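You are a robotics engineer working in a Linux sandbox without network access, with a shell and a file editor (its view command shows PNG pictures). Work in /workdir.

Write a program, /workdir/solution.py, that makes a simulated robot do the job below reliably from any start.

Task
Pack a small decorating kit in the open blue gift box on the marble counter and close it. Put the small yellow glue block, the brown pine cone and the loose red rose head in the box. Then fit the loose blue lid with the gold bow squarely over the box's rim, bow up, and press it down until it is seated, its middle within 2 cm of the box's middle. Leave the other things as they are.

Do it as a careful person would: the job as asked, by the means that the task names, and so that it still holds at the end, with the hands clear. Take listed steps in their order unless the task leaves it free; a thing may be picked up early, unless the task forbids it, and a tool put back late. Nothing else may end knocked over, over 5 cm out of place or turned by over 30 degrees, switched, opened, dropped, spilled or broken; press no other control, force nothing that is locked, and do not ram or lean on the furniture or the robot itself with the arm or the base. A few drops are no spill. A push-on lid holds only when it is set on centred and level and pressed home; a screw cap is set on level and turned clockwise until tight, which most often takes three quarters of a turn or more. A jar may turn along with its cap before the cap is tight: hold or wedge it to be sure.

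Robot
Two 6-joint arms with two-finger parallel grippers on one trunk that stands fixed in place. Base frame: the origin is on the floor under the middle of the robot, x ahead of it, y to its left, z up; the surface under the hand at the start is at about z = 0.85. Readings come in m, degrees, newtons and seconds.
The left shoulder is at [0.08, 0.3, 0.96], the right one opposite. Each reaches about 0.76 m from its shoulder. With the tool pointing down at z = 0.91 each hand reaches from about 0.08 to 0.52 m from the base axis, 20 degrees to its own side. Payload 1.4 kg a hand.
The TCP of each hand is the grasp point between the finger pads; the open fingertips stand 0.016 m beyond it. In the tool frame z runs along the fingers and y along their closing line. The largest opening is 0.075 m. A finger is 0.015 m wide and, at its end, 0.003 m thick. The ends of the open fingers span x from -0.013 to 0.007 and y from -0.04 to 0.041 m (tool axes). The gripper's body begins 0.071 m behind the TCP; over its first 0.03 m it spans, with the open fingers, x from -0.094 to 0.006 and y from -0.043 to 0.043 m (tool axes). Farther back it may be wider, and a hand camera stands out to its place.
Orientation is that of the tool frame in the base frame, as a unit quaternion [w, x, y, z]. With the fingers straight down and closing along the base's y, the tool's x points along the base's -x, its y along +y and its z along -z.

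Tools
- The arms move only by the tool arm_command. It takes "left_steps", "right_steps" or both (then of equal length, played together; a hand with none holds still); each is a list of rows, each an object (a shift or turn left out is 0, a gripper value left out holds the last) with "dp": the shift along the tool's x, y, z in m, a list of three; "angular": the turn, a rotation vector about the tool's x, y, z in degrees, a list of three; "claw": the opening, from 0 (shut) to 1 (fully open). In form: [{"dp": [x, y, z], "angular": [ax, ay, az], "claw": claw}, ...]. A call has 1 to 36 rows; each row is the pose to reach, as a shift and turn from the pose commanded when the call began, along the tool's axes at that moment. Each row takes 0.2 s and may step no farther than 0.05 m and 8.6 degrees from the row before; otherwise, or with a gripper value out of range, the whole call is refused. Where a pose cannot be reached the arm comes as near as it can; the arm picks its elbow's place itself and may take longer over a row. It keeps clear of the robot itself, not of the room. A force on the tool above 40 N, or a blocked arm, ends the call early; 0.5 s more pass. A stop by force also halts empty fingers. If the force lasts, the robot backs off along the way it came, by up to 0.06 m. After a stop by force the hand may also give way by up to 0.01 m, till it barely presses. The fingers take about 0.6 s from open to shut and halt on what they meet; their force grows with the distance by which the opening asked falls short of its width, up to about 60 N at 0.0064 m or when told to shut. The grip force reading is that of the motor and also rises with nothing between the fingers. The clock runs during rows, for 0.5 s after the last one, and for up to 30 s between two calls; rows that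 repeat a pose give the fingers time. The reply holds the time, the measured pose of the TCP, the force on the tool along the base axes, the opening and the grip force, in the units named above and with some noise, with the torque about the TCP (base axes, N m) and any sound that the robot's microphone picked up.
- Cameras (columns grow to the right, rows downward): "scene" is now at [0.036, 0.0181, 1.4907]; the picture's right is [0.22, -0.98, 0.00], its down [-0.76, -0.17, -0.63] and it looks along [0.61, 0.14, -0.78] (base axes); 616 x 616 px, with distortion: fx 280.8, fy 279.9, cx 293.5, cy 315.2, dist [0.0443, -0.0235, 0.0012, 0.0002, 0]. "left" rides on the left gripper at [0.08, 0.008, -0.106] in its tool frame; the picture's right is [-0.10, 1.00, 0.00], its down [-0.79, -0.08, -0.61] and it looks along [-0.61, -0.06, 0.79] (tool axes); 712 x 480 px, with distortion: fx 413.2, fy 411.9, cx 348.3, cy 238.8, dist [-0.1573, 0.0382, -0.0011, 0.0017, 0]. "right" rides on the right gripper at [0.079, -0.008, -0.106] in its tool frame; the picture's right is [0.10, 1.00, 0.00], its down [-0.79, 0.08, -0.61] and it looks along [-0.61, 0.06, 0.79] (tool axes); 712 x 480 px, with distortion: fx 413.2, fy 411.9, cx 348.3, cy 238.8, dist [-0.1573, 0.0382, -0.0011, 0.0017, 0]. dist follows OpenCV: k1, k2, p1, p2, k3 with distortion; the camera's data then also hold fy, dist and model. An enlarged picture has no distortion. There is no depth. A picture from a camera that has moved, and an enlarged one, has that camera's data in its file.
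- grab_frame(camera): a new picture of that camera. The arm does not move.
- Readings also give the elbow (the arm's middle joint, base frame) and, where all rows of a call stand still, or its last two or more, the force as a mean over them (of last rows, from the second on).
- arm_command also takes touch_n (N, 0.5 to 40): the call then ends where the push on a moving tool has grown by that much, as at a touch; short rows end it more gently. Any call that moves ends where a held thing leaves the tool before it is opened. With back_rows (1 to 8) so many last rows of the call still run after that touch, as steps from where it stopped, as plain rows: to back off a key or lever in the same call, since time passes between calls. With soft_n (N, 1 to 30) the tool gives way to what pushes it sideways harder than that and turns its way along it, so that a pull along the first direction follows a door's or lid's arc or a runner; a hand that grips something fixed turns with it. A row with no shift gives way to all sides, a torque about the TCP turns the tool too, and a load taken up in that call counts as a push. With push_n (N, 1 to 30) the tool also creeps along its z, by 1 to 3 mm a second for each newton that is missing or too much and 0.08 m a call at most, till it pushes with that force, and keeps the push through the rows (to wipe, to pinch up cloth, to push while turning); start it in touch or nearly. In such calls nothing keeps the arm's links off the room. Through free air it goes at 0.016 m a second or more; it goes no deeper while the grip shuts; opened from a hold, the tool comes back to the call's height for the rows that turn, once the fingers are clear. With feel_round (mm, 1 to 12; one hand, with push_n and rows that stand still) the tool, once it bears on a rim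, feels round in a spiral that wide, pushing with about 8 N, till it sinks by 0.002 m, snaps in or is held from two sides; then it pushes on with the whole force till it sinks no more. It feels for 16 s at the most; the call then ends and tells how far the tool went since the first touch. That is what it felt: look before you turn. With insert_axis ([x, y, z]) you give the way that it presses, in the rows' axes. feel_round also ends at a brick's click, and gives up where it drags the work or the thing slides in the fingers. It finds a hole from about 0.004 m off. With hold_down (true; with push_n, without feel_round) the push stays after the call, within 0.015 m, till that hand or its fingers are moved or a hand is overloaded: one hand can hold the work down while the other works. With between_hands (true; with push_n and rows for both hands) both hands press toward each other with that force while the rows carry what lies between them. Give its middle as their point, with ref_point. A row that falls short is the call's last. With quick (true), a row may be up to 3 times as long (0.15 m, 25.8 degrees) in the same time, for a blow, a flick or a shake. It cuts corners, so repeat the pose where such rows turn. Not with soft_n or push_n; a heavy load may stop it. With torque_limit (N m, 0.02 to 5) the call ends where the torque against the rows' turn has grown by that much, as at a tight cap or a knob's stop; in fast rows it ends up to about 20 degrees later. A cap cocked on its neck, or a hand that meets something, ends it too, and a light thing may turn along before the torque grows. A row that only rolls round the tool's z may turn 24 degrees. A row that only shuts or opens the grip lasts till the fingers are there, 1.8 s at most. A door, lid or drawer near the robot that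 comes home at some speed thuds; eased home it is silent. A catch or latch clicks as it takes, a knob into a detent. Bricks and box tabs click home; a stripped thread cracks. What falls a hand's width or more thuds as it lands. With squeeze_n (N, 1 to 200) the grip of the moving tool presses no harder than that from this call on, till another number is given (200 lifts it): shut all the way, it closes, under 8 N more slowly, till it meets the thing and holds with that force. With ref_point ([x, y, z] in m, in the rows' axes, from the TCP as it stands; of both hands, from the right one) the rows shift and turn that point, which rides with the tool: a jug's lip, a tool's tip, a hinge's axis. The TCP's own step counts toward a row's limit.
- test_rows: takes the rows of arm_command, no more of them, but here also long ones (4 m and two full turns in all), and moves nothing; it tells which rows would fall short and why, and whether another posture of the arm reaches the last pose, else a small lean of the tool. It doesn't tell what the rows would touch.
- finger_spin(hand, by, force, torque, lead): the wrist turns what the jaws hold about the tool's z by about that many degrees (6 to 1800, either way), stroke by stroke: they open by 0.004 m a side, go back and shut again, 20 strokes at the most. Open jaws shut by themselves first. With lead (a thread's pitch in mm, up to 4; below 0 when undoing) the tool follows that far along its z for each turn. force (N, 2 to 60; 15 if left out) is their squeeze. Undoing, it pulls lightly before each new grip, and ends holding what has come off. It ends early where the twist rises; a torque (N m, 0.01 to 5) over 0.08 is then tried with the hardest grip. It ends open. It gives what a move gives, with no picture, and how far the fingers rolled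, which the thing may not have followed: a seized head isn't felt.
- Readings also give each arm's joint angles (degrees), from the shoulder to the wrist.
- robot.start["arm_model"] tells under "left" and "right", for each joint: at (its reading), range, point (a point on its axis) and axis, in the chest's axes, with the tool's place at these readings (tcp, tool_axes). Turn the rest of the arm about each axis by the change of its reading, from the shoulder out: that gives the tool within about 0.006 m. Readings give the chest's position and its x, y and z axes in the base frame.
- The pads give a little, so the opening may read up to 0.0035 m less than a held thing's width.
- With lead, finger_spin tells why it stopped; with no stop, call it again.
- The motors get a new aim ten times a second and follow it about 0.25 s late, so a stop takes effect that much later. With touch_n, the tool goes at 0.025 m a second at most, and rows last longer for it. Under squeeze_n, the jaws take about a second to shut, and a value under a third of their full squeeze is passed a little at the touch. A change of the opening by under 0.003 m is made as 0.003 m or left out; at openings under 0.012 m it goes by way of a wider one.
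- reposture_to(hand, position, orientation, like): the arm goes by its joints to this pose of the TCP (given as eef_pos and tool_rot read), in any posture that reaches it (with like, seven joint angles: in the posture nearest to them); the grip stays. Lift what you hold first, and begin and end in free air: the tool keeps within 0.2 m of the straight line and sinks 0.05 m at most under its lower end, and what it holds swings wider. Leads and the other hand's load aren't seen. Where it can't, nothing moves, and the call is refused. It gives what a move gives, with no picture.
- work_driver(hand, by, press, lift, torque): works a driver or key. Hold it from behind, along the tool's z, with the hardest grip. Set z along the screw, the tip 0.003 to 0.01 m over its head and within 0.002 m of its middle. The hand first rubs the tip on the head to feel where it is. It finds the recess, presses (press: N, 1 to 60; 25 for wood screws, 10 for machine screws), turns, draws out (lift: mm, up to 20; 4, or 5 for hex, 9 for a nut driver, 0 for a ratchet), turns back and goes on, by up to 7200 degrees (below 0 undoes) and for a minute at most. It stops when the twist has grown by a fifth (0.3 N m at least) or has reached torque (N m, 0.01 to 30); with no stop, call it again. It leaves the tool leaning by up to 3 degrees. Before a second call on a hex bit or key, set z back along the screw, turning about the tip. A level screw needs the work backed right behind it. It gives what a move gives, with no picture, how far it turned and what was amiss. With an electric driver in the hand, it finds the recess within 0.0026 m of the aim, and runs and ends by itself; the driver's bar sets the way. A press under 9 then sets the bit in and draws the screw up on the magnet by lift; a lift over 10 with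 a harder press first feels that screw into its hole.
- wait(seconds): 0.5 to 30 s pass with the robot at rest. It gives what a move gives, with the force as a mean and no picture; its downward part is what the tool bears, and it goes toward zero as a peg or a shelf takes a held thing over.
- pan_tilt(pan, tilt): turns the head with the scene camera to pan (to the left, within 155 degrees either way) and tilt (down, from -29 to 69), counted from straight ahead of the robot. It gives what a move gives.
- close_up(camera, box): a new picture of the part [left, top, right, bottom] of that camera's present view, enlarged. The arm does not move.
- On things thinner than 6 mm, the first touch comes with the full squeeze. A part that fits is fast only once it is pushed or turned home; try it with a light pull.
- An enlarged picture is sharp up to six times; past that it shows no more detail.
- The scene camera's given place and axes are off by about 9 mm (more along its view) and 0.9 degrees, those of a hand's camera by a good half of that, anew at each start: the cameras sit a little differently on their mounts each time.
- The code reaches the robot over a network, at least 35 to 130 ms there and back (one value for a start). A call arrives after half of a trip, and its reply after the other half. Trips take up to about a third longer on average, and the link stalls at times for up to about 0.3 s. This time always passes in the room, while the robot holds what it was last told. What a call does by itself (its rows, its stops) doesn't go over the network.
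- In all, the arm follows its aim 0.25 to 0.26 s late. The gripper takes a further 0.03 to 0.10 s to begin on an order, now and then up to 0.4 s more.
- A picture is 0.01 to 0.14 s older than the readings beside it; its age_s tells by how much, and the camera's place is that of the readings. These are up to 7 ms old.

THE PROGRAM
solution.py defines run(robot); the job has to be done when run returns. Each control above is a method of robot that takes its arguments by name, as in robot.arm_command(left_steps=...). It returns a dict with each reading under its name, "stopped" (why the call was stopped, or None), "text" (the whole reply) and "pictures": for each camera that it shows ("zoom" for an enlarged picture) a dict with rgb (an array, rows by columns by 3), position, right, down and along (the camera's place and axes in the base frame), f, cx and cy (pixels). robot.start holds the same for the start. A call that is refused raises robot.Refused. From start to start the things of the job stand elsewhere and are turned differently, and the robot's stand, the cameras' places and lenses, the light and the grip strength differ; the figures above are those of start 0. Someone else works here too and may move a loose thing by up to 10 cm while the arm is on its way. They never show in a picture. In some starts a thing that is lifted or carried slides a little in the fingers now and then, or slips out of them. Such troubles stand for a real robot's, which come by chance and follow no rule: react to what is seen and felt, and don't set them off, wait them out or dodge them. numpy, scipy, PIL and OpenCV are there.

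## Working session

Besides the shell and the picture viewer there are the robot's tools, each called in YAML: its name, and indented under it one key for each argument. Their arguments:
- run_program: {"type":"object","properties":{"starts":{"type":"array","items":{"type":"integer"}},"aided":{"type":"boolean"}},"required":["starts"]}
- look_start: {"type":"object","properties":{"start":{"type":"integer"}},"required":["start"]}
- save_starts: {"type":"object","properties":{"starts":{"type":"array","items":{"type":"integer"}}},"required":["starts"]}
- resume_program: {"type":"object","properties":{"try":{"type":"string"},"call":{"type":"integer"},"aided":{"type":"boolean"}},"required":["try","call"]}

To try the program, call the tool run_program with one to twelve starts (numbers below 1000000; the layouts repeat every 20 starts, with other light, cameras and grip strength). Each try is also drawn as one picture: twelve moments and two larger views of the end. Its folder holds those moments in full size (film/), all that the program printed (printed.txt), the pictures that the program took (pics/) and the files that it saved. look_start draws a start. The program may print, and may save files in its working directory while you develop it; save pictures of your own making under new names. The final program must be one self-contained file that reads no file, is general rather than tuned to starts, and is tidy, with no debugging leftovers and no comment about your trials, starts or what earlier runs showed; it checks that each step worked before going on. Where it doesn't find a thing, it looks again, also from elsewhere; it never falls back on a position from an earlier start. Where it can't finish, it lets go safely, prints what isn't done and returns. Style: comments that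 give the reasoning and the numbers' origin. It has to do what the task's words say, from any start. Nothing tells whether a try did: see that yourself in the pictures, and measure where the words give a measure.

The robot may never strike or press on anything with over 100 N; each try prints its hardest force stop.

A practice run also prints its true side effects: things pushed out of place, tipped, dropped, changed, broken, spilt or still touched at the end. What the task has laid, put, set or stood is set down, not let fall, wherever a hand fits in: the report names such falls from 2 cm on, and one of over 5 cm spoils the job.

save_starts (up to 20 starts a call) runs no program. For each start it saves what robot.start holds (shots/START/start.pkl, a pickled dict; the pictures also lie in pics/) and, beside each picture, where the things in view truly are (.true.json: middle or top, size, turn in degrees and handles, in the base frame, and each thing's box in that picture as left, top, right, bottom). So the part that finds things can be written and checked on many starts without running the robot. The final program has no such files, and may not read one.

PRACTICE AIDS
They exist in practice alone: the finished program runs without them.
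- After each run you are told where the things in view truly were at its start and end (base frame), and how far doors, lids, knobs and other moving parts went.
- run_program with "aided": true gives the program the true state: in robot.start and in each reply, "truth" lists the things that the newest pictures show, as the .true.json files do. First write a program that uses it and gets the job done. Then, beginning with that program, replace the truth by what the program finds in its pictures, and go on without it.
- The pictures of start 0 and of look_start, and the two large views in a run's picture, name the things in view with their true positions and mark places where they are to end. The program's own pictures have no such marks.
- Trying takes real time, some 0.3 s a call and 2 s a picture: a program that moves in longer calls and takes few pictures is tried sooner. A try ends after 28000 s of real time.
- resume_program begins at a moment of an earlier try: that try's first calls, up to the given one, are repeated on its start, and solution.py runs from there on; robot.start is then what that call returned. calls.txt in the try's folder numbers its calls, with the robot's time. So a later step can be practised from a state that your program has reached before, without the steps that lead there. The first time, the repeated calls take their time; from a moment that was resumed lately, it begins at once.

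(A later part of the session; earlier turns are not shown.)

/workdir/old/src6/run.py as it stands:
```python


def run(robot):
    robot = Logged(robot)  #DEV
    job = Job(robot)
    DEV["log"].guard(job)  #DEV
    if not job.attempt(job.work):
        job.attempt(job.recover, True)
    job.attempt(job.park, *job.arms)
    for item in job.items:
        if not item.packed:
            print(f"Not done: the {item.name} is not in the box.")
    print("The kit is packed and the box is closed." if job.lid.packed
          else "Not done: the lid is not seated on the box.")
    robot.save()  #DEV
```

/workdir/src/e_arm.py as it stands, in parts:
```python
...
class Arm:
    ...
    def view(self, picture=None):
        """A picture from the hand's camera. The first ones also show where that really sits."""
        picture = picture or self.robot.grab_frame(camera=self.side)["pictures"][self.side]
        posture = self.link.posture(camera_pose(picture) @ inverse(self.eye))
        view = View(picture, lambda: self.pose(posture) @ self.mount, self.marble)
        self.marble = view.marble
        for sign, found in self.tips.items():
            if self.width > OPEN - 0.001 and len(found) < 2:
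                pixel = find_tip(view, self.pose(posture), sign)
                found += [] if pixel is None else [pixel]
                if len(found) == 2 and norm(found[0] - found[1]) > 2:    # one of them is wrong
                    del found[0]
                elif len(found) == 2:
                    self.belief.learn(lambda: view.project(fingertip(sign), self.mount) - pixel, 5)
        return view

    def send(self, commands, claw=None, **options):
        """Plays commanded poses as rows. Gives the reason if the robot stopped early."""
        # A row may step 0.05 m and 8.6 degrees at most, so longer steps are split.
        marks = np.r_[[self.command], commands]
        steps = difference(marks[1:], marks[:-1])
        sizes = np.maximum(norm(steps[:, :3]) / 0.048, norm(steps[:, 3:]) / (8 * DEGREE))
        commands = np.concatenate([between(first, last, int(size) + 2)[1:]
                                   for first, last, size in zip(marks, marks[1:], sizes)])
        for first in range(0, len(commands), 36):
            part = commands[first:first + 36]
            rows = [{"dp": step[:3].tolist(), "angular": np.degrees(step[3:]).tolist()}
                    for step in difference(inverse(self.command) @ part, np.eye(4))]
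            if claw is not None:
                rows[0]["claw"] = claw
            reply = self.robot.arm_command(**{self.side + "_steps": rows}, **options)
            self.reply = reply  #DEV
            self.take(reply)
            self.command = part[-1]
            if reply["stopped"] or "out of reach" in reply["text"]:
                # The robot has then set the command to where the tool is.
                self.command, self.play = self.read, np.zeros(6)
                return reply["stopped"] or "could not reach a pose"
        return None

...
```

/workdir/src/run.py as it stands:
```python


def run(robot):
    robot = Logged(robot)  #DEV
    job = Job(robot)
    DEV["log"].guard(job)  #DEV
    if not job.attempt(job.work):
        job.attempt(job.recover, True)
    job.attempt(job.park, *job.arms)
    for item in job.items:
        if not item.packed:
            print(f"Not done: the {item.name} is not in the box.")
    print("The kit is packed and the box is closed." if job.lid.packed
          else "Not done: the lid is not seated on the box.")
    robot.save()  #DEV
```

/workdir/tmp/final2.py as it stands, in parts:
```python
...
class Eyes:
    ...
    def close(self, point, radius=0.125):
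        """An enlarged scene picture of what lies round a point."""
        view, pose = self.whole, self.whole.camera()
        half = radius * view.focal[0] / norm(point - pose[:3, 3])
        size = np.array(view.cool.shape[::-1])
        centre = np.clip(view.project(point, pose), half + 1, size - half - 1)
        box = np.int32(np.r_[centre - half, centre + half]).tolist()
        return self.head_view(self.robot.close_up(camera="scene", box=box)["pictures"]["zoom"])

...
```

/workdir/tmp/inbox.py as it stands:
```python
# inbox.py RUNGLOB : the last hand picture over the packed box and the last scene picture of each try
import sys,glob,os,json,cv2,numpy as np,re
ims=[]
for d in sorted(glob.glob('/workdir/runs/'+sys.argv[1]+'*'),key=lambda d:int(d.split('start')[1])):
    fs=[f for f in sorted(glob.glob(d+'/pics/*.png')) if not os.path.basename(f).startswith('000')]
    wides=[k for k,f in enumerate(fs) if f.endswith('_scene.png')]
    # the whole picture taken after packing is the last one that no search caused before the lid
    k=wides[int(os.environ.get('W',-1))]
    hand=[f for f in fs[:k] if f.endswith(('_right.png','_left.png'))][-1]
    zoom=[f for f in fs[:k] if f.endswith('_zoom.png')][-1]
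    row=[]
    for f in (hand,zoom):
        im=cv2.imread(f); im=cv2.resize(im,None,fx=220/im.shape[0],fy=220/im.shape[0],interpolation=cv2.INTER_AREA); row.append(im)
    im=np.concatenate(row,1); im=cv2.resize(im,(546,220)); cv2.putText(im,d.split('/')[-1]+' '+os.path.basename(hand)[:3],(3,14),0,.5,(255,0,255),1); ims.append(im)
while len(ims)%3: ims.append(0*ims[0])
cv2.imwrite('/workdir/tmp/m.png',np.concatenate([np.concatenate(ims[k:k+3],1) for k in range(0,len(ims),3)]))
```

run_program:
  starts: [70,71,73,74,75,76,77,78,79,80]

```text
start 70: the program ran to its end; ended at 368 s after 176 calls; force stops 0; side effects: none; picture: runs/041_start70/film.png
truly, at the start (base frame, m): glue block middle [0.423, -0.195, 0.861], turned -144.0 degrees; gift box middle [0.502, -0.032, 0.898], turned 140.0 degrees; pine cone middle [0.534, -0.184, 0.878], turned 37.0 degrees; rose head middle [0.479, -0.261, 0.867], turned -89.0 degrees; box lid middle [0.583, 0.167, 0.876], turned -78.0 degrees; fern bunch middle [0.57, -0.582, 0.894], turned -90.0 degrees; fallen leaf middle [0.689, 0.057, 0.852], turned -90.0 degrees; fallen leaf middle [0.741, -0.059, 0.852], turned 60.0 degrees; fallen leaf middle [0.74, 0.035, 0.852], turned -40.0 degrees
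truly, at the end (base frame, m): gift box middle [0.509, -0.046, 0.898], turned 140.0 degrees; box lid middle [0.508, -0.046, 0.947], turned -40.0 degrees; rose petal middle [0.416, -0.613, 0.851], turned 110.0 degrees; fern bunch middle [0.57, -0.582, 0.894], turned -90.0 degrees; dye pail middle [0.529, -0.737, 0.925], turned -90.0 degrees; rose petal middle [0.672, 0.453, 0.852], turned -100.0 degrees
truly, parts that move: blue tape dispenser roll turns from 0 (shut) to 360 (open) degrees: -0 at the start, -0 to -0 on the way, -0 at the end; blue small tape dispenser roll turns from 0 (shut) to 360 (open) degrees: -0 at the start, -0 to -0 on the way, -0 at the end
The kit is packed and the box is closed.

start 71: the program ran to its end; ended at 386 s after 176 calls; force stops 0; side effects: none; picture: runs/041_start71/film.png
truly, at the start (base frame, m): glue block middle [0.402, -0.074, 0.861], turned -170.0 degrees; gift box middle [0.446, 0.133, 0.898], turned 4.0 degrees; pine cone middle [0.502, -0.086, 0.878], turned -104.0 degrees; rose head middle [0.539, -0.183, 0.867], turned -168.0 degrees; box lid middle [0.425, 0.312, 0.876], turned 87.0 degrees; fern bunch middle [0.52, -0.532, 0.894], turned -90.0 degrees; fallen leaf middle [0.639, 0.107, 0.852], turned -90.0 degrees; fallen leaf middle [0.691, -0.009, 0.852], turned 60.0 degrees; fallen leaf middle [0.69, 0.085, 0.852], turned -40.0 degrees
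truly, at the end (base frame, m): gift box middle [0.453, 0.129, 0.898], turned 4.0 degrees; box lid middle [0.454, 0.129, 0.947], turned -176.0 degrees; rose petal middle [0.366, -0.563, 0.851], turned 110.0 degrees; fern bunch middle [0.52, -0.532, 0.894], turned -90.0 degrees; dye pail middle [0.479, -0.687, 0.925], turned -90.0 degrees; rose petal middle [0.622, 0.503, 0.852], turned -100.0 degrees
truly, parts that move: blue tape dispenser roll turns from 0 (shut) to 360 (open) degrees: -0 at the start, -0 to -0 on the way, -0 at the end; blue small tape dispenser roll turns from 0 (shut) to 360 (open) degrees: -0 at the start, -0 to -0 on the way, -0 at the end
The kit is packed and the box is closed.

start 73: the program ran to its end; ended at 387 s after 175 calls; force stops 0; side effects: none; picture: runs/041_start73/film.png
truly, at the start (base frame, m): glue block middle [0.457, -0.194, 0.861], turned 151.0 degrees; gift box middle [0.469, -0.033, 0.898], turned 51.0 degrees; pine cone middle [0.604, -0.141, 0.878], turned -140.0 degrees; rose head middle [0.626, -0.215, 0.867], turned -130.0 degrees; box lid middle [0.581, 0.172, 0.876], turned -28.0 degrees; fern bunch middle [0.57, -0.582, 0.894], turned -90.0 degrees; fallen leaf middle [0.689, 0.057, 0.852], turned -90.0 degrees; fallen leaf middle [0.741, -0.059, 0.852], turned 60.0 degrees; fallen leaf middle [0.74, 0.035, 0.852], turned -40.0 degrees
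truly, at the end (base frame, m): gift box middle [0.479, -0.035, 0.898], turned 49.0 degrees; box lid middle [0.478, -0.034, 0.947], turned -41.0 degrees; rose petal middle [0.416, -0.613, 0.851], turned 110.0 degrees; fern bunch middle [0.57, -0.582, 0.894], turned -90.0 degrees; dye pail middle [0.529, -0.737, 0.925], turned -90.0 degrees; rose petal middle [0.672, 0.453, 0.852], turned -100.0 degrees
truly, parts that move: blue tape dispenser roll turns from 0 (shut) to 360 (open) degrees: -0 at the start, -0 to -0 on the way, -0 at the end; blue small tape dispenser roll turns from 0 (shut) to 360 (open) degrees: -0 at the start, -0 to -0 on the way, -0 at the end
The kit is packed and the box is closed.

start 74: the program ran to its end; ended at 363 s after 165 calls; force stops 0; side effects: none; picture: runs/041_start74/film.png
truly, at the start (base frame, m): glue block middle [0.432, -0.177, 0.861], turned 156.0 degrees; gift box middle [0.558, -0.079, 0.898], turned 89.0 degrees; pine cone middle [0.546, -0.192, 0.878], turned 19.0 degrees; rose head middle [0.587, -0.261, 0.867], turned 99.0 degrees; box lid middle [0.477, 0.195, 0.876], turned 36.0 degrees; fern bunch middle [0.57, -0.632, 0.894], turned -90.0 degrees; fallen leaf middle [0.741, -0.109, 0.852], turned 60.0 degrees; fallen leaf middle [0.689, 0.007, 0.852], turned -90.0 degrees; fallen leaf middle [0.74, -0.015, 0.852], turned -40.0 degrees
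truly, at the end (base frame, m): gift box middle [0.571, -0.071, 0.898], turned 89.0 degrees; box lid middle [0.57, -0.072, 0.947], turned -1.0 degrees; rose petal middle [0.416, -0.663, 0.851], turned 110.0 degrees; fern bunch middle [0.57, -0.632, 0.894], turned -90.0 degrees; dye pail middle [0.529, -0.787, 0.925], turned -90.0 degrees
truly, parts that move: blue tape dispenser roll turns from 0 (shut) to 360 (open) degrees: -0 at the start, -0 to -0 on the way, -0 at the end; blue small tape dispenser roll turns from 0 (shut) to 360 (open) degrees: -0 at the start, -0 to -0 on the way, -0 at the end
The kit is packed and the box is closed.

start 75: the program ran to its end; ended at 510 s after 232 calls; force stops 0; side effects: none; picture: runs/041_start75/film.png
truly, at the start (base frame, m): glue block middle [0.475, -0.163, 0.861], turned 138.0 degrees; gift box middle [0.632, -0.056, 0.898], turned 0.0 degrees; pine cone middle [0.581, -0.2, 0.878], turned 54.0 degrees; rose head middle [0.449, -0.253, 0.867], turned -8.0 degrees; box lid middle [0.572, 0.167, 0.876], turned 129.0 degrees; fern bunch middle [0.57, -0.582, 0.894], turned -90.0 degrees; fallen leaf middle [0.689, 0.057, 0.852], turned -90.0 degrees; fallen leaf middle [0.74, 0.035, 0.852], turned -40.0 degrees
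truly, at the end (base frame, m): gift box middle [0.648, -0.074, 0.898], turned 10.0 degrees; box lid middle [0.648, -0.075, 0.947], turned -170.0 degrees; rose petal middle [0.416, -0.613, 0.851], turned 110.0 degrees; fern bunch middle [0.57, -0.582, 0.894], turned -90.0 degrees; dye pail middle [0.529, -0.737, 0.925], turned -90.0 degrees; rose petal middle [0.672, 0.453, 0.852], turned -100.0 degrees
truly, parts that move: blue small tape dispenser roll turns from 0 (shut) to 360 (open) degrees: -0 at the start, -0 to -0 on the way, -0 at the end; blue tape dispenser roll turns from 0 (shut) to 360 (open) degrees: -0 at the start, -0 to -0 on the way, -0 at the end
Mishap: the right arm stopped in row 9 (right hand): the held thing left the tool.
Mishap: the hand does not get down into the box.
The kit is packed and the box is closed.

start 76: the program ran to its end; ended at 396 s after 177 calls; force stops 0; side effects: none; picture: runs/041_start76/film.png
truly, at the start (base frame, m): glue block middle [0.554, -0.111, 0.861], turned -78.0 degrees; gift box middle [0.51, 0.019, 0.898], turned 179.0 degrees; pine cone middle [0.493, -0.182, 0.878], turned 147.0 degrees; rose head middle [0.61, -0.17, 0.867], turned -80.0 degrees; box lid middle [0.541, 0.351, 0.876], turned -179.0 degrees; fern bunch middle [0.57, -0.532, 0.894], turned -90.0 degrees; fallen leaf middle [0.689, 0.107, 0.852], turned -90.0 degrees; fallen leaf middle [0.74, 0.085, 0.852], turned -40.0 degrees; fallen leaf middle [0.741, -0.009, 0.852], turned 60.0 degrees
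truly, at the end (base frame, m): gift box middle [0.522, -0.001, 0.898], turned 179.0 degrees; box lid middle [0.521, -0.002, 0.947], turned 179.0 degrees; rose petal middle [0.416, -0.563, 0.851], turned 110.0 degrees; fern bunch middle [0.57, -0.532, 0.894], turned -90.0 degrees; dye pail middle [0.529, -0.687, 0.925], turned -90.0 degrees; rose petal middle [0.672, 0.503, 0.852], turned -100.0 degrees
truly, parts that move: blue small tape dispenser roll turns from 0 (shut) to 360 (open) degrees: -0 at the start, -0 to -0 on the way, -0 at the end; blue tape dispenser roll turns from 0 (shut) to 360 (open) degrees: -0 at the start, -0 to -0 on the way, -0 at the end
The kit is packed and the box is closed.

start 77: the program ran to its end; ended at 527 s after 233 calls; force stops 0; side effects: none; picture: runs/041_start77/film.png
truly, at the start (base frame, m): glue block middle [0.504, -0.196, 0.861], turned 50.0 degrees; gift box middle [0.642, -0.047, 0.898], turned 94.0 degrees; pine cone middle [0.652, -0.165, 0.878], turned -126.0 degrees; rose head middle [0.617, -0.241, 0.867], turned 69.0 degrees; box lid middle [0.639, 0.144, 0.876], turned 166.0 degrees; fern bunch middle [0.62, -0.582, 0.894], turned -90.0 degrees; fallen leaf middle [0.739, 0.057, 0.852], turned -90.0 degrees
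truly, at the end (base frame, m): gift box middle [0.649, -0.041, 0.898], turned 95.0 degrees; box lid middle [0.649, -0.043, 0.947], turned -175.0 degrees; rose petal middle [0.466, -0.613, 0.851], turned 110.0 degrees; fern bunch middle [0.62, -0.582, 0.894], turned -90.0 degrees; bouquet in orange paper middle [0.176, -0.862, 1.093], turned -90.0 degrees; dye pail middle [0.579, -0.737, 0.925], turned -90.0 degrees
truly, parts that move: blue small tape dispenser roll turns from 0 (shut) to 360 (open) degrees: -0 at the start, -0 to -0 on the way, -0 at the end; blue tape dispenser roll turns from 0 (shut) to 360 (open) degrees: -0 at the start, -0 to -0 on the way, -0 at the end
Mishap: the hand does not get down into the box.
Mishap: the fingers missed the rose head.
The kit is packed and the box is closed.

start 78: the program ran to its end; ended at 338 s after 158 calls; force stops 0; side effects: none; picture: runs/041_start78/film.png
truly, at the start (base frame, m): glue block middle [0.502, -0.232, 0.861], turned 32.0 degrees; gift box middle [0.479, -0.058, 0.898], turned 37.0 degrees; pine cone middle [0.652, -0.208, 0.878], turned -37.0 degrees; rose head middle [0.606, -0.301, 0.867], turned 131.0 degrees; box lid middle [0.482, 0.217, 0.876], turned 163.0 degrees; fern bunch middle [0.57, -0.632, 0.894], turned -90.0 degrees; fallen leaf middle [0.741, -0.109, 0.852], turned 60.0 degrees; fallen leaf middle [0.689, 0.007, 0.852], turned -90.0 degrees; fallen leaf middle [0.74, -0.015, 0.852], turned -40.0 degrees
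truly, at the end (base frame, m): gift box middle [0.488, -0.062, 0.898], turned 37.0 degrees; box lid middle [0.487, -0.062, 0.947], turned 127.0 degrees; rose petal middle [0.416, -0.663, 0.851], turned 110.0 degrees; fern bunch middle [0.57, -0.632, 0.894], turned -90.0 degrees; dye pail middle [0.529, -0.787, 0.925], turned -90.0 degrees; rose petal middle [0.672, 0.403, 0.852], turned -100.0 degrees
truly, parts that move: blue tape dispenser roll turns from 0 (shut) to 360 (open) degrees: -0 at the start, -0 to -0 on the way, -0 at the end; blue small tape dispenser roll turns from 0 (shut) to 360 (open) degrees: -0 at the start, -0 to -0 on the way, -0 at the end
The kit is packed and the box is closed.

start 79: the program ran to its end; ended at 735 s after 342 calls; force stops 0; side effects: none; picture: runs/041_start79/film.png
truly, at the start (base frame, m): glue block middle [0.453, -0.252, 0.861], turned 127.0 degrees; gift box middle [0.562, -0.037, 0.898], turned 23.0 degrees; pine cone middle [0.649, -0.171, 0.878], turned -87.0 degrees; rose head middle [0.585, -0.25, 0.867], turned 25.0 degrees; box lid middle [0.498, 0.21, 0.876], turned 5.0 degrees; fern bunch middle [0.57, -0.582, 0.894], turned -90.0 degrees; fallen leaf middle [0.689, 0.057, 0.852], turned -90.0 degrees; fallen leaf middle [0.741, -0.059, 0.852], turned 60.0 degrees; fallen leaf middle [0.74, 0.035, 0.852], turned -40.0 degrees
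truly, at the end (base frame, m): gift box middle [0.573, -0.042, 0.898], turned 22.0 degrees; box lid middle [0.573, -0.042, 0.947], turned -67.0 degrees; rose petal middle [0.416, -0.613, 0.851], turned 110.0 degrees; fern bunch middle [0.57, -0.582, 0.894], turned -90.0 degrees; dye pail middle [0.529, -0.737, 0.925], turned -90.0 degrees; rose petal middle [0.672, 0.453, 0.852], turned -100.0 degrees
truly, parts that move: blue tape dispenser roll turns from 0 (shut) to 360 (open) degrees: -0 at the start, -0 to -0 on the way, -0 at the end; blue small tape dispenser roll turns from 0 (shut) to 360 (open) degrees: -0 at the start, -0 to -0 on the way, -0 at the end
Mishap: the fingers missed the pine cone.
The kit is packed and the box is closed.

start 80: the program ran to its end; ended at 389 s after 174 calls; force stops 0; side effects: none; picture: runs/041_start80/film.png
truly, at the start (base frame, m): glue block middle [0.378, -0.189, 0.861], turned -106.0 degrees; gift box middle [0.434, 0.029, 0.898], turned -51.0 degrees; pine cone middle [0.533, -0.15, 0.878], turned 80.0 degrees; rose head middle [0.575, -0.233, 0.867], turned 114.0 degrees; box lid middle [0.483, 0.289, 0.876], turned 22.0 degrees; fern bunch middle [0.52, -0.582, 0.894], turned -90.0 degrees; rose petal middle [0.622, 0.453, 0.852], turned -100.0 degrees; fallen leaf middle [0.691, -0.059, 0.852], turned 60.0 degrees; fallen leaf middle [0.639, 0.057, 0.852], turned -90.0 degrees; fallen leaf middle [0.69, 0.035, 0.852], turned -40.0 degrees
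truly, at the end (base frame, m): gift box middle [0.443, 0.027, 0.898], turned -51.0 degrees; box lid middle [0.444, 0.027, 0.947], turned -51.0 degrees; rose petal middle [0.366, -0.613, 0.851], turned 110.0 degrees; fern bunch middle [0.52, -0.582, 0.894], turned -90.0 degrees; dye pail middle [0.479, -0.737, 0.925], turned -90.0 degrees; rose petal middle [0.622, 0.453, 0.852], turned -100.0 degrees
truly, parts that move: blue tape dispenser roll turns from 0 (shut) to 360 (open) degrees: -0 at the start, -0 to -0 on the way, -0 at the end; blue small tape dispenser roll turns from 0 (shut) to 360 (open) degrees: -0 at the start, -0 to -0 on the way, -0 at the end
The kit is packed and the box is closed.
```

```bash
cd /workdir; python3 tmp/inbox.py 041
```

```text
(no output)
```

View /workdir/tmp/m.png

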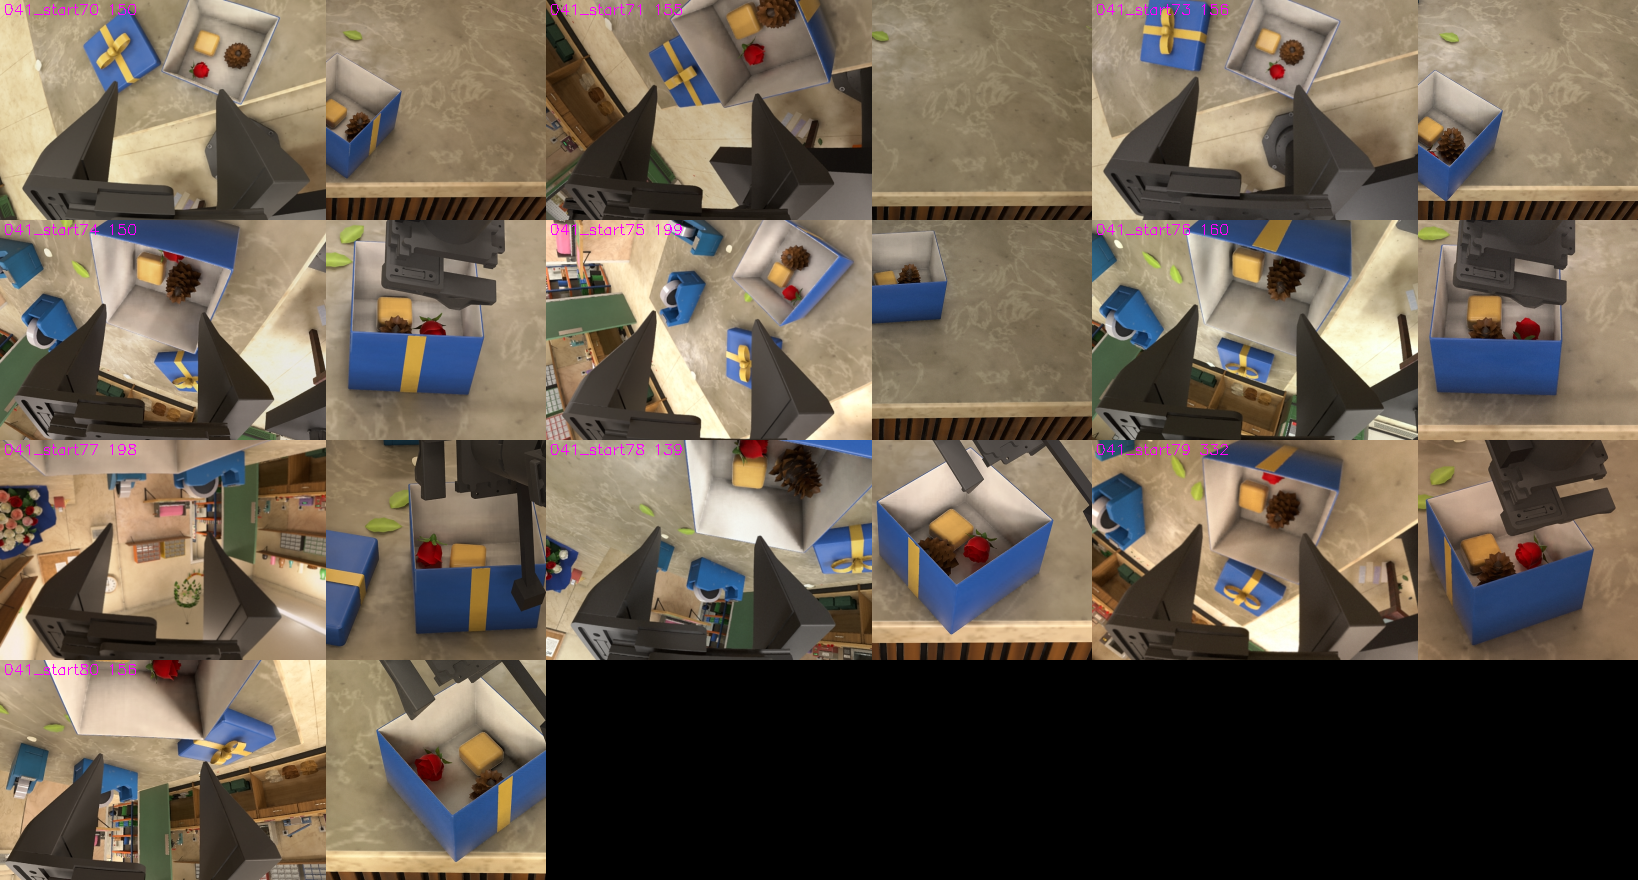

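View /workdir/runs/041_start79/film.png

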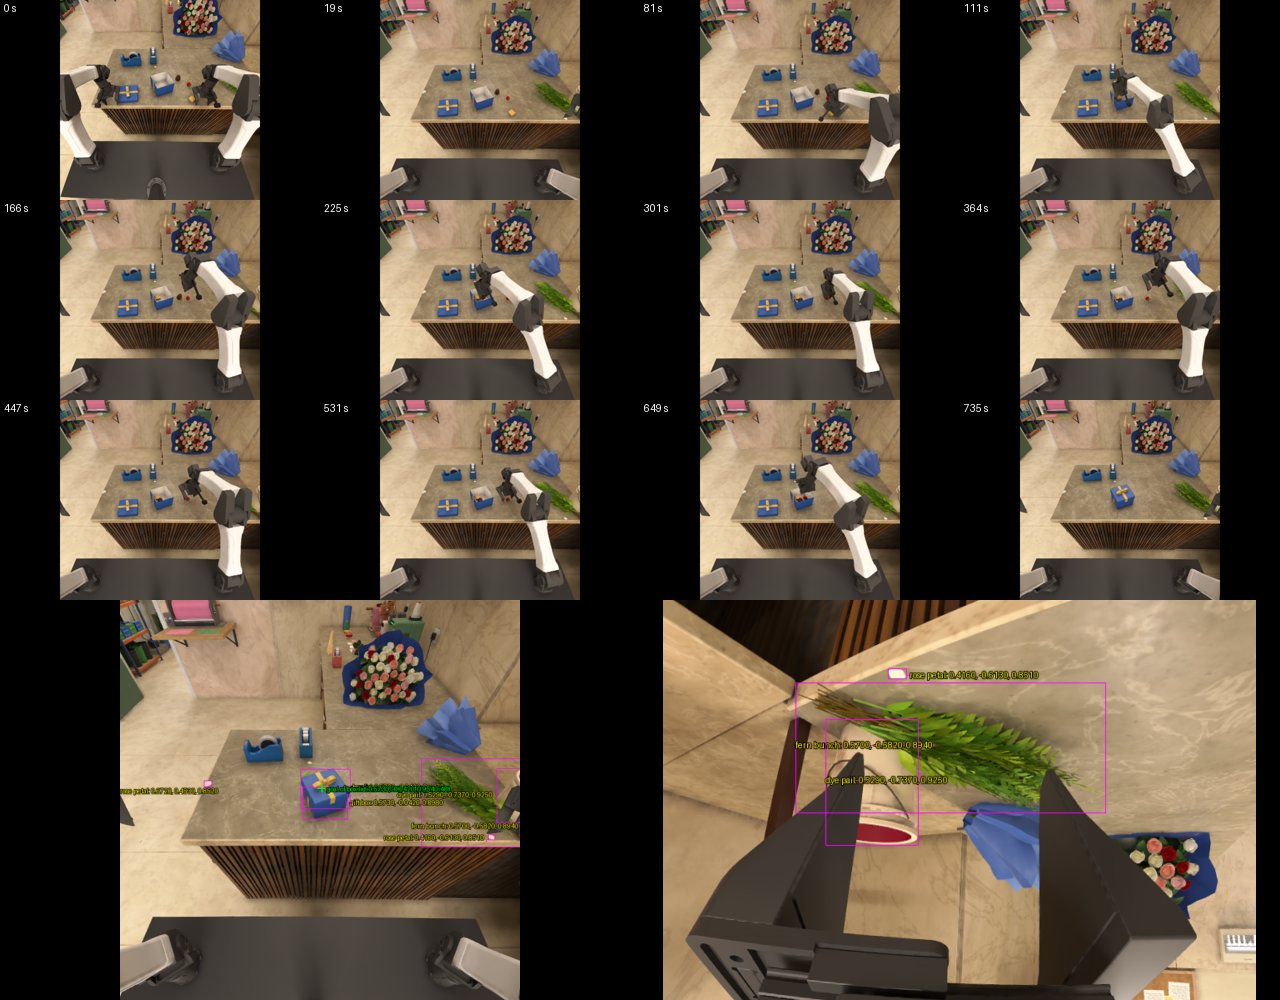

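```bash
cd /workdir && cat > tmp/mont2.py <<'E'
# mont2.py RUN first last [suffix] -> tmp/m.png
import cv2,glob,os,sys,numpy as np
def mont(fs,out,cols=8,w=205,h=170):
    ims=[]
    for f in fs:
        im=cv2.imread(f); s=min(w/im.shape[1],h/im.shape[0]); im=cv2.resize(im,None,fx=s,fy=s,interpolation=cv2.INTER_AREA)
        c=np.zeros((h,w,3),np.uint8); c[:im.shape[0],:im.shape[1]]=im
        cv2.putText(c,os.path.basename(f)[:-4],(3,14),0,.5,(255,0,255),1); ims.append(c)
    while len(ims)%cols: ims.append(0*ims[0])
    cv2.imwrite(out,np.concatenate([np.concatenate(ims[k:k+cols],1) for k in range(0,len(ims),cols)]))
fs=sorted(glob.glob('/workdir/runs/%s/pics/*%s.png'%(sys.argv[1],sys.argv[4] if len(sys.argv)>4 else '')))
mont([f for f in fs if int(sys.argv[2])<=int(os.path.basename(f)[:3])<=int(sys.argv[3])],os.environ.get('O','/workdir/tmp/m.png'),*map(int,os.environ.get('G','8,205,170').split(',')))
E
O=tmp/m79.png python3 tmp/mont2.py 041_start79 130 335; O=tmp/m77.png python3 tmp/mont2.py 041_start77 85 205
sed -n '118,285p' runs/041_start79/calls.txt | sed 's/ s / /; s/arm_command/A/; s/close_up/Z/; s/grab_frame/G/; s/wait/W/' | tr '\n' ';'
```

```text
118 286.5 Z;119 287.0 Z;120 290.3 A;121 290.4 G;122 290.4 Z;123 291.6 Z;124 294.4 A;125 295.9 A;126 298.1 A;127 299.0 A;128 300.1 W;129 301.1 W;130 302.2 W;131 306.3 A;132 306.4 G;133 306.4 Z;134 318.3 A;135 318.3 G;136 318.4 Z;137 321.2 A;138 323.6 A;139 325.3 A;140 326.9 A;141 328.4 A;142 329.6 A;143 334.0 A;144 335.1 A;145 335.2 G;146 335.2 Z;147 335.3 Z;148 335.6 Z;149 343.4 A;150 344.8 A;151 344.9 Z;152 344.9 G;153 345.1 Z;154 364.0 A;155 364.1 G;156 364.1 Z;157 365.3 Z;158 368.2 A;159 368.3 G;160 368.3 Z;161 369.3 Z;162 371.9 A;163 374.0 A;164 376.4 A;165 377.3 A;166 378.4 W;167 379.4 W;168 380.5 W;169 384.4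 A;170 384.4 G;171 384.5 Z;172 395.1 A;173 395.2 G;174 395.2 Z;175 399.0 A;176 401.2 A;177 402.7 A;178 404.3 A;179 405.9 A;180 406.8 A;181 411.2 A;182 412.3 A;183 412.4 G;184 412.4 Z;185 412.6 Z;186 412.9 Z;187 420.7 A;188 422.1 A;189 422.1 Z;190 422.2 G;191 422.4 Z;192 443.0 A;193 443.0 G;194 443.1 Z;195 443.6 Z;196 446.8 A;197 446.8 G;198 446.9 Z;199 447.4 Z;200 450.2 A;201 452.2 A;202 454.6 A;203 455.5 A;204 456.6 W;205 457.6 W;206 458.7 W;207 462.8 A;208 462.9 G;209 462.9 Z;210 474.6 A;211 474.7 G;212 474.7 Z;213 478.3 A;214 480.5 A;215 482.2 A;216 483.8 A;217 485.4 A;218 486.5 A;219 490.9 A;220 492.4 A;221 492.5 G;222 492.6 Z;223 492.7 Z;224 493.1 Z;225 500.9 A;226 502.2 A;227 502.3 Z;228 502.4 G;229 502.6 Z;230 522.9 A;231 523.0 G;232 523.0 Z;233 524.3 Z;234 527.5 A;235 527.5 G;236 527.6 Z;237 528.0 Z;238 530.8 A;239 532.4 A;240 534.7 A;241 535.7 A;242 536.7 W;243 537.8 W;244 538.8 W;245 543.1 A;246 543.1 G;247 543.2 Z;248 554.3 A;249 554.3 G;250 554.4 Z;251 558.1 A;252 560.5 A;253 562.2 A;254 563.8 A;255 565.3 A;256 566.5 A;257 570.9 A;258 572.0 A;259 572.0 G;260 572.1 Z;261 572.2 Z;262 572.5 Z;263 580.3 A;264 581.7 A;265 581.7 Z;266 581.8 G;267 582.0 Z;268 600.5 A;269 600.5 G;270 600.6 Z;271 601.2 Z;272 604.4 A;273 604.4 G;274 604.5 Z;275 605.5 Z;276 608.2 A;277 610.0 A;278 612.1 A;279 613.1 A;280 614.1 W;281 615.2 W;282 616.2 W;283 620.3 A;284 620.3 G;285 620.4 Z;
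```

View /workdir/tmp/m79.png

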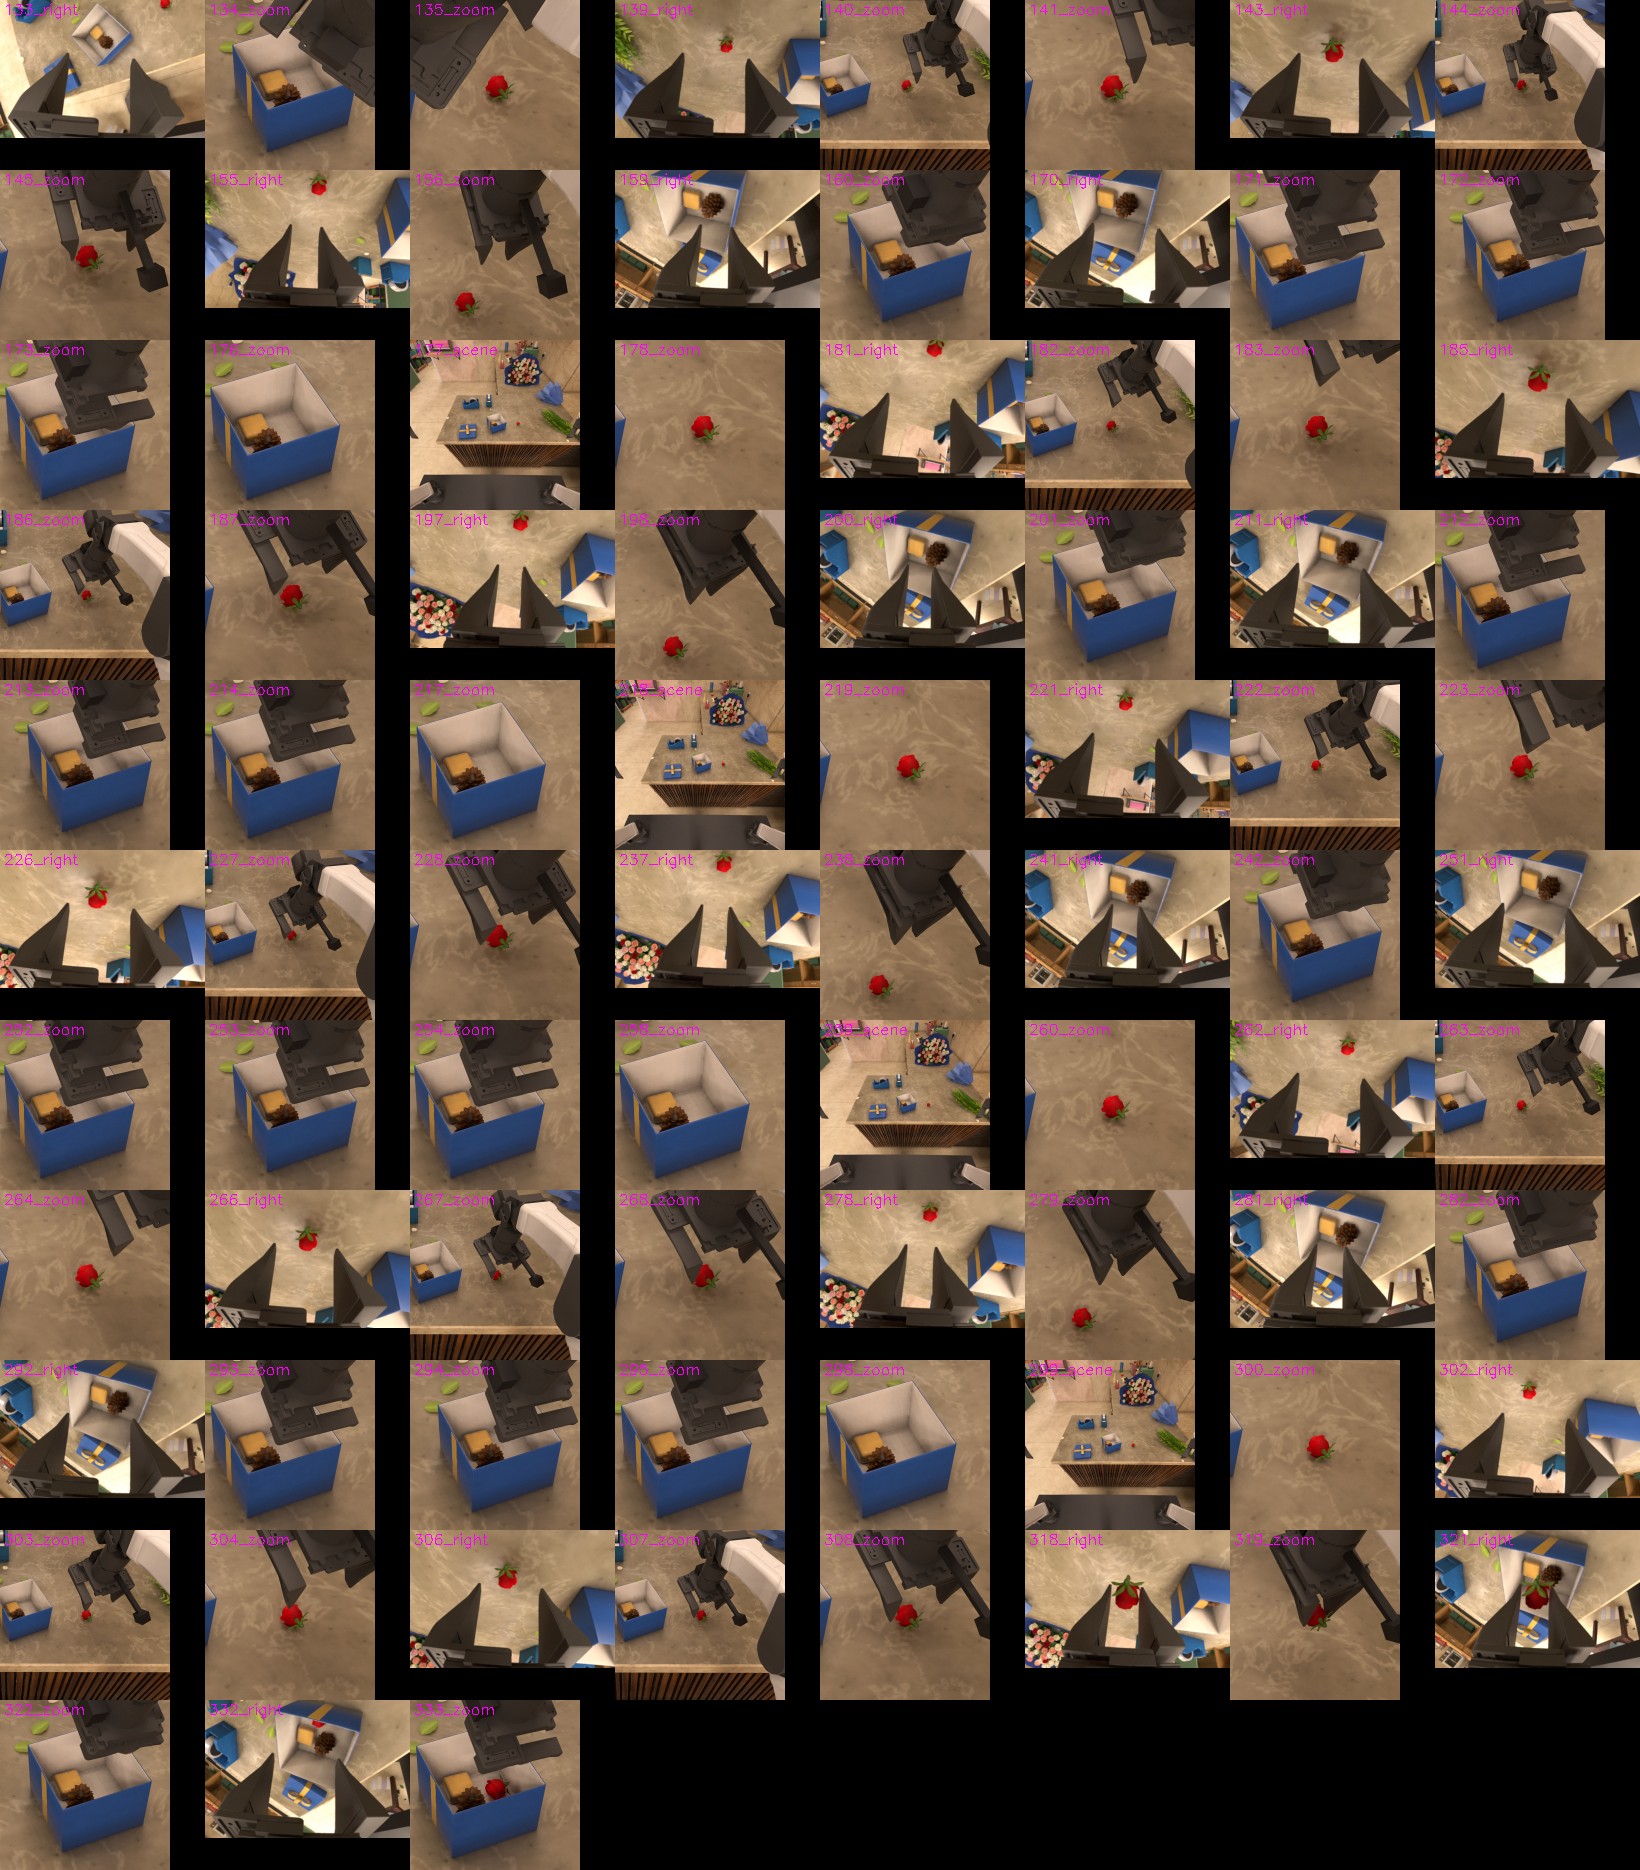

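View /workdir/tmp/m77.png

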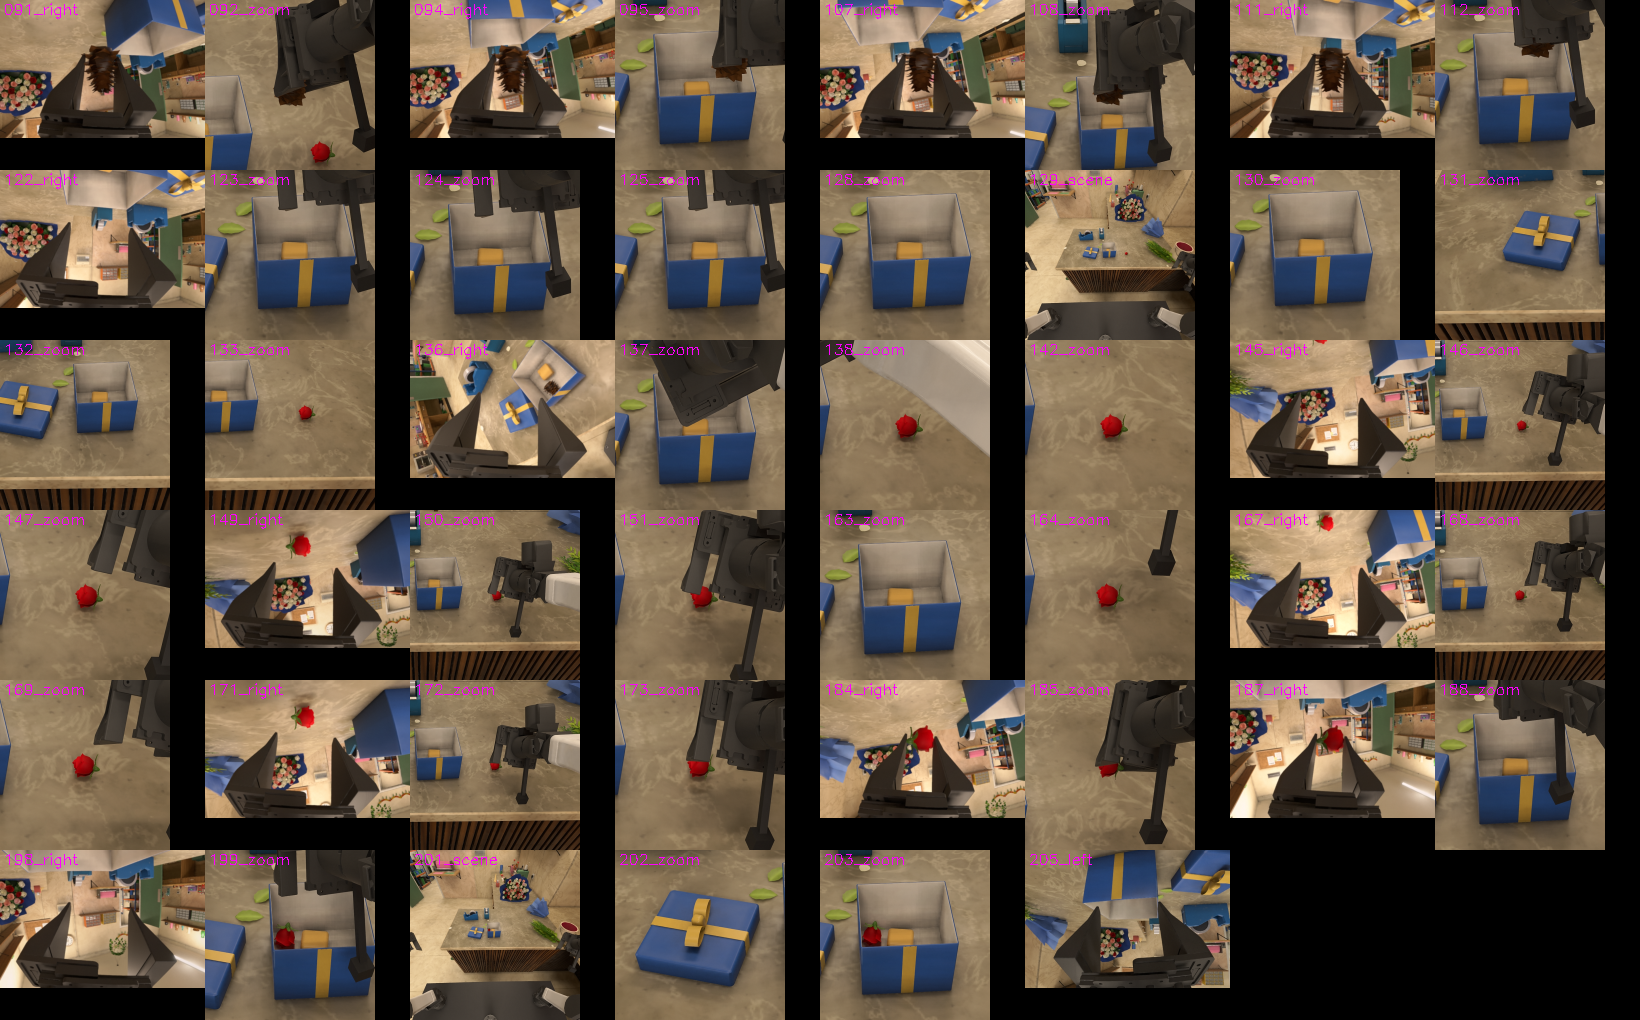

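```bash
cd /workdir; for d in runs/038_*; do echo $d; grep -A6 "PICK rose" $d/log.txt | grep -i "width\|felt\|MISHAP" | cut -c1-140; done; cat build.sh; cat tmp/rose_test2.py; ls tmp/*.py | tr '\n' ' '
```

```text
runs/038_start50
[ 88 sz] PICK rose head Rose right cost 1.0 3.3 width 72 tilt 22
runs/038_start51
[120 sz] PICK rose head Rose right cost 0.7 5.5 width 75 tilt 22
runs/038_start52
[153 sz] PICK rose head Rose right cost 1.7 8.2 width 70 tilt 45
runs/038_start53
[119 sz] PICK rose head Rose right cost 0.2 1.5 width 73 tilt 23
[143 sz] PICK rose head Rose right cost 0.1 1.5 width 75 tilt 23
runs/038_start54
[ 92 sz] PICK rose head Rose right cost 1.8 5.0 width 74 tilt 35
runs/038_start55
[ 91 sz] PICK rose head Rose right cost 0.5 6.9 width 75 tilt 35
runs/038_start56
[106 sz] PICK rose head Rose right cost 0.2 1.4 width 72 tilt 24
runs/038_start57
[113 sz] PICK rose head Rose right cost 2.6 15.9 width 74 tilt 51
runs/038_start58
[ 92 sz] PICK rose head Rose right cost 0.5 1.3 width 74 tilt 27
runs/038_start59
[101 sz] PICK rose head Rose right cost 1.8 8.2 width 70 tilt 33
#!/bin/bash
# dev build: ./build.sh [tmp/exp.py] ; final build: ./build.sh final
cd /workdir
if [ "$1" = final ]; then
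  cat src/[a-z]_*.py src/run.py | grep -v '#DEV' > solution.py
else
  cat src/[a-z]_*.py src/dev_log.py src/run.py $1 > solution.py
fi
python -m py_compile solution.py && wc -l solution.py

def run(robot):
    robot = Logged(robot); job = Job(robot); job.begin()
    arm, item = job.right, job.items[2]; job.ready(arm); out = []
    st = lambda: "%.0f/%.1f" % (arm.width * 1000, arm.feel())
    for n in range(4):
      try:
        job.park(*job.arms) if n and not job.check(arm, item) else None
        job.require(item); pl = job.planner(arm); want = [0, 0.7, -0.7, 0.3][n]
        ranges = [(-1.9, 1.9), (-0.3, 0.95), (-item.bank, item.bank), (0.052, OPEN)] + pl.WAY_RANGES
        best, c = cheapest(lambda *v: pl.picks(item, *v)[1] + 10 * (v[0] - want) ** 2 + 20 * (v[2] - [0, .2, -.2, 0][n]) ** 2, ranges, 30)
        way = pl.picks(item, *best[:, None])[0][0]; planned = item.pose
        job.travel(arm, way[-1]); job.check(arm, item)
        arm.go(shifted(way, (item.pose - planned)[:3, 3])[:2:-1], 0.015, claw=best[3] / OPEN); job.check(arm, item)
        way = shifted(way, (item.pose - planned)[:3, 3])
        arm.go(way[2::-1], 0.01); arm.settle(way[0])
        for k in range(2):
            arm.pinch(1); s = "%.0f/%.1f:" % (arm.first[0] * 1000, arm.first[1]) + st()
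            a = arm.move(np.r_[way[1:2], shifted(way[1:2], [0, 0.02, 0]), way[1:2]], 0.02, gain=0); s += ">" + st() + "S" * bool(a)
            a = arm.move(way[0], 0.01, gain=0); s += "S" * bool(a)
            out.append(s); arm.open(best[3])
        arm.go(way[1:], 0.015); arm.open()
      except Trouble as e: out.append(str(e)[:30])
    print(*out, sep="  "); robot.save()
tmp/armdev.py tmp/collect.py tmp/cs.py tmp/ed.py tmp/exp.py tmp/exp2.py tmp/exp3.py tmp/exp4.py tmp/final1.py tmp/final2.py tmp/full.py tmp/grips.py tmp/inbox.py tmp/lay.py tmp/lib.py tmp/lib2.py tmp/lid_test.py tmp/mont2.py tmp/replay.py tmp/rose_test.py tmp/rose_test2.py tmp/rp2.py tmp/show.py tmp/sol016.py tmp/sol020.py tmp/sol031.py tmp/sol032.py tmp/sol033.py tmp/sol038.py tmp/solution_dev012.py tmp/t1.py tmp/t10.py tmp/t11.py tmp/t12.py tmp/t13.py tmp/t14.py tmp/t15.py tmp/t16.py tmp/t17.py tmp/t18.py tmp/t19.py tmp/t2.py tmp/t20.py tmp/t21.py tmp/t22.py tmp/t23.py tmp/t24.py tmp/t25.py tmp/t26.py tmp/t27.py tmp/t28.py tmp/t29.py tmp/t3.py tmp/t30.py tmp/t31.py tmp/t32.py tmp/t33.py tmp/t34.py tmp/t35.py tmp/t36.py tmp/t37.py tmp/t38.py tmp/t39.py tmp/t4.py tmp/t40.py tmp/t41.py tmp/t42.py tmp/t43.py tmp/t44.py tmp/t45.py tmp/t46.py tmp/t47.py tmp/t48.py tmp/t49.py tmp/t5.py tmp/t50.py tmp/t51.py tmp/t52.py tmp/t53.py tmp/t6.py tmp/t7.py tmp/t8.py tmp/t9.py tmp/verify.py 
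```

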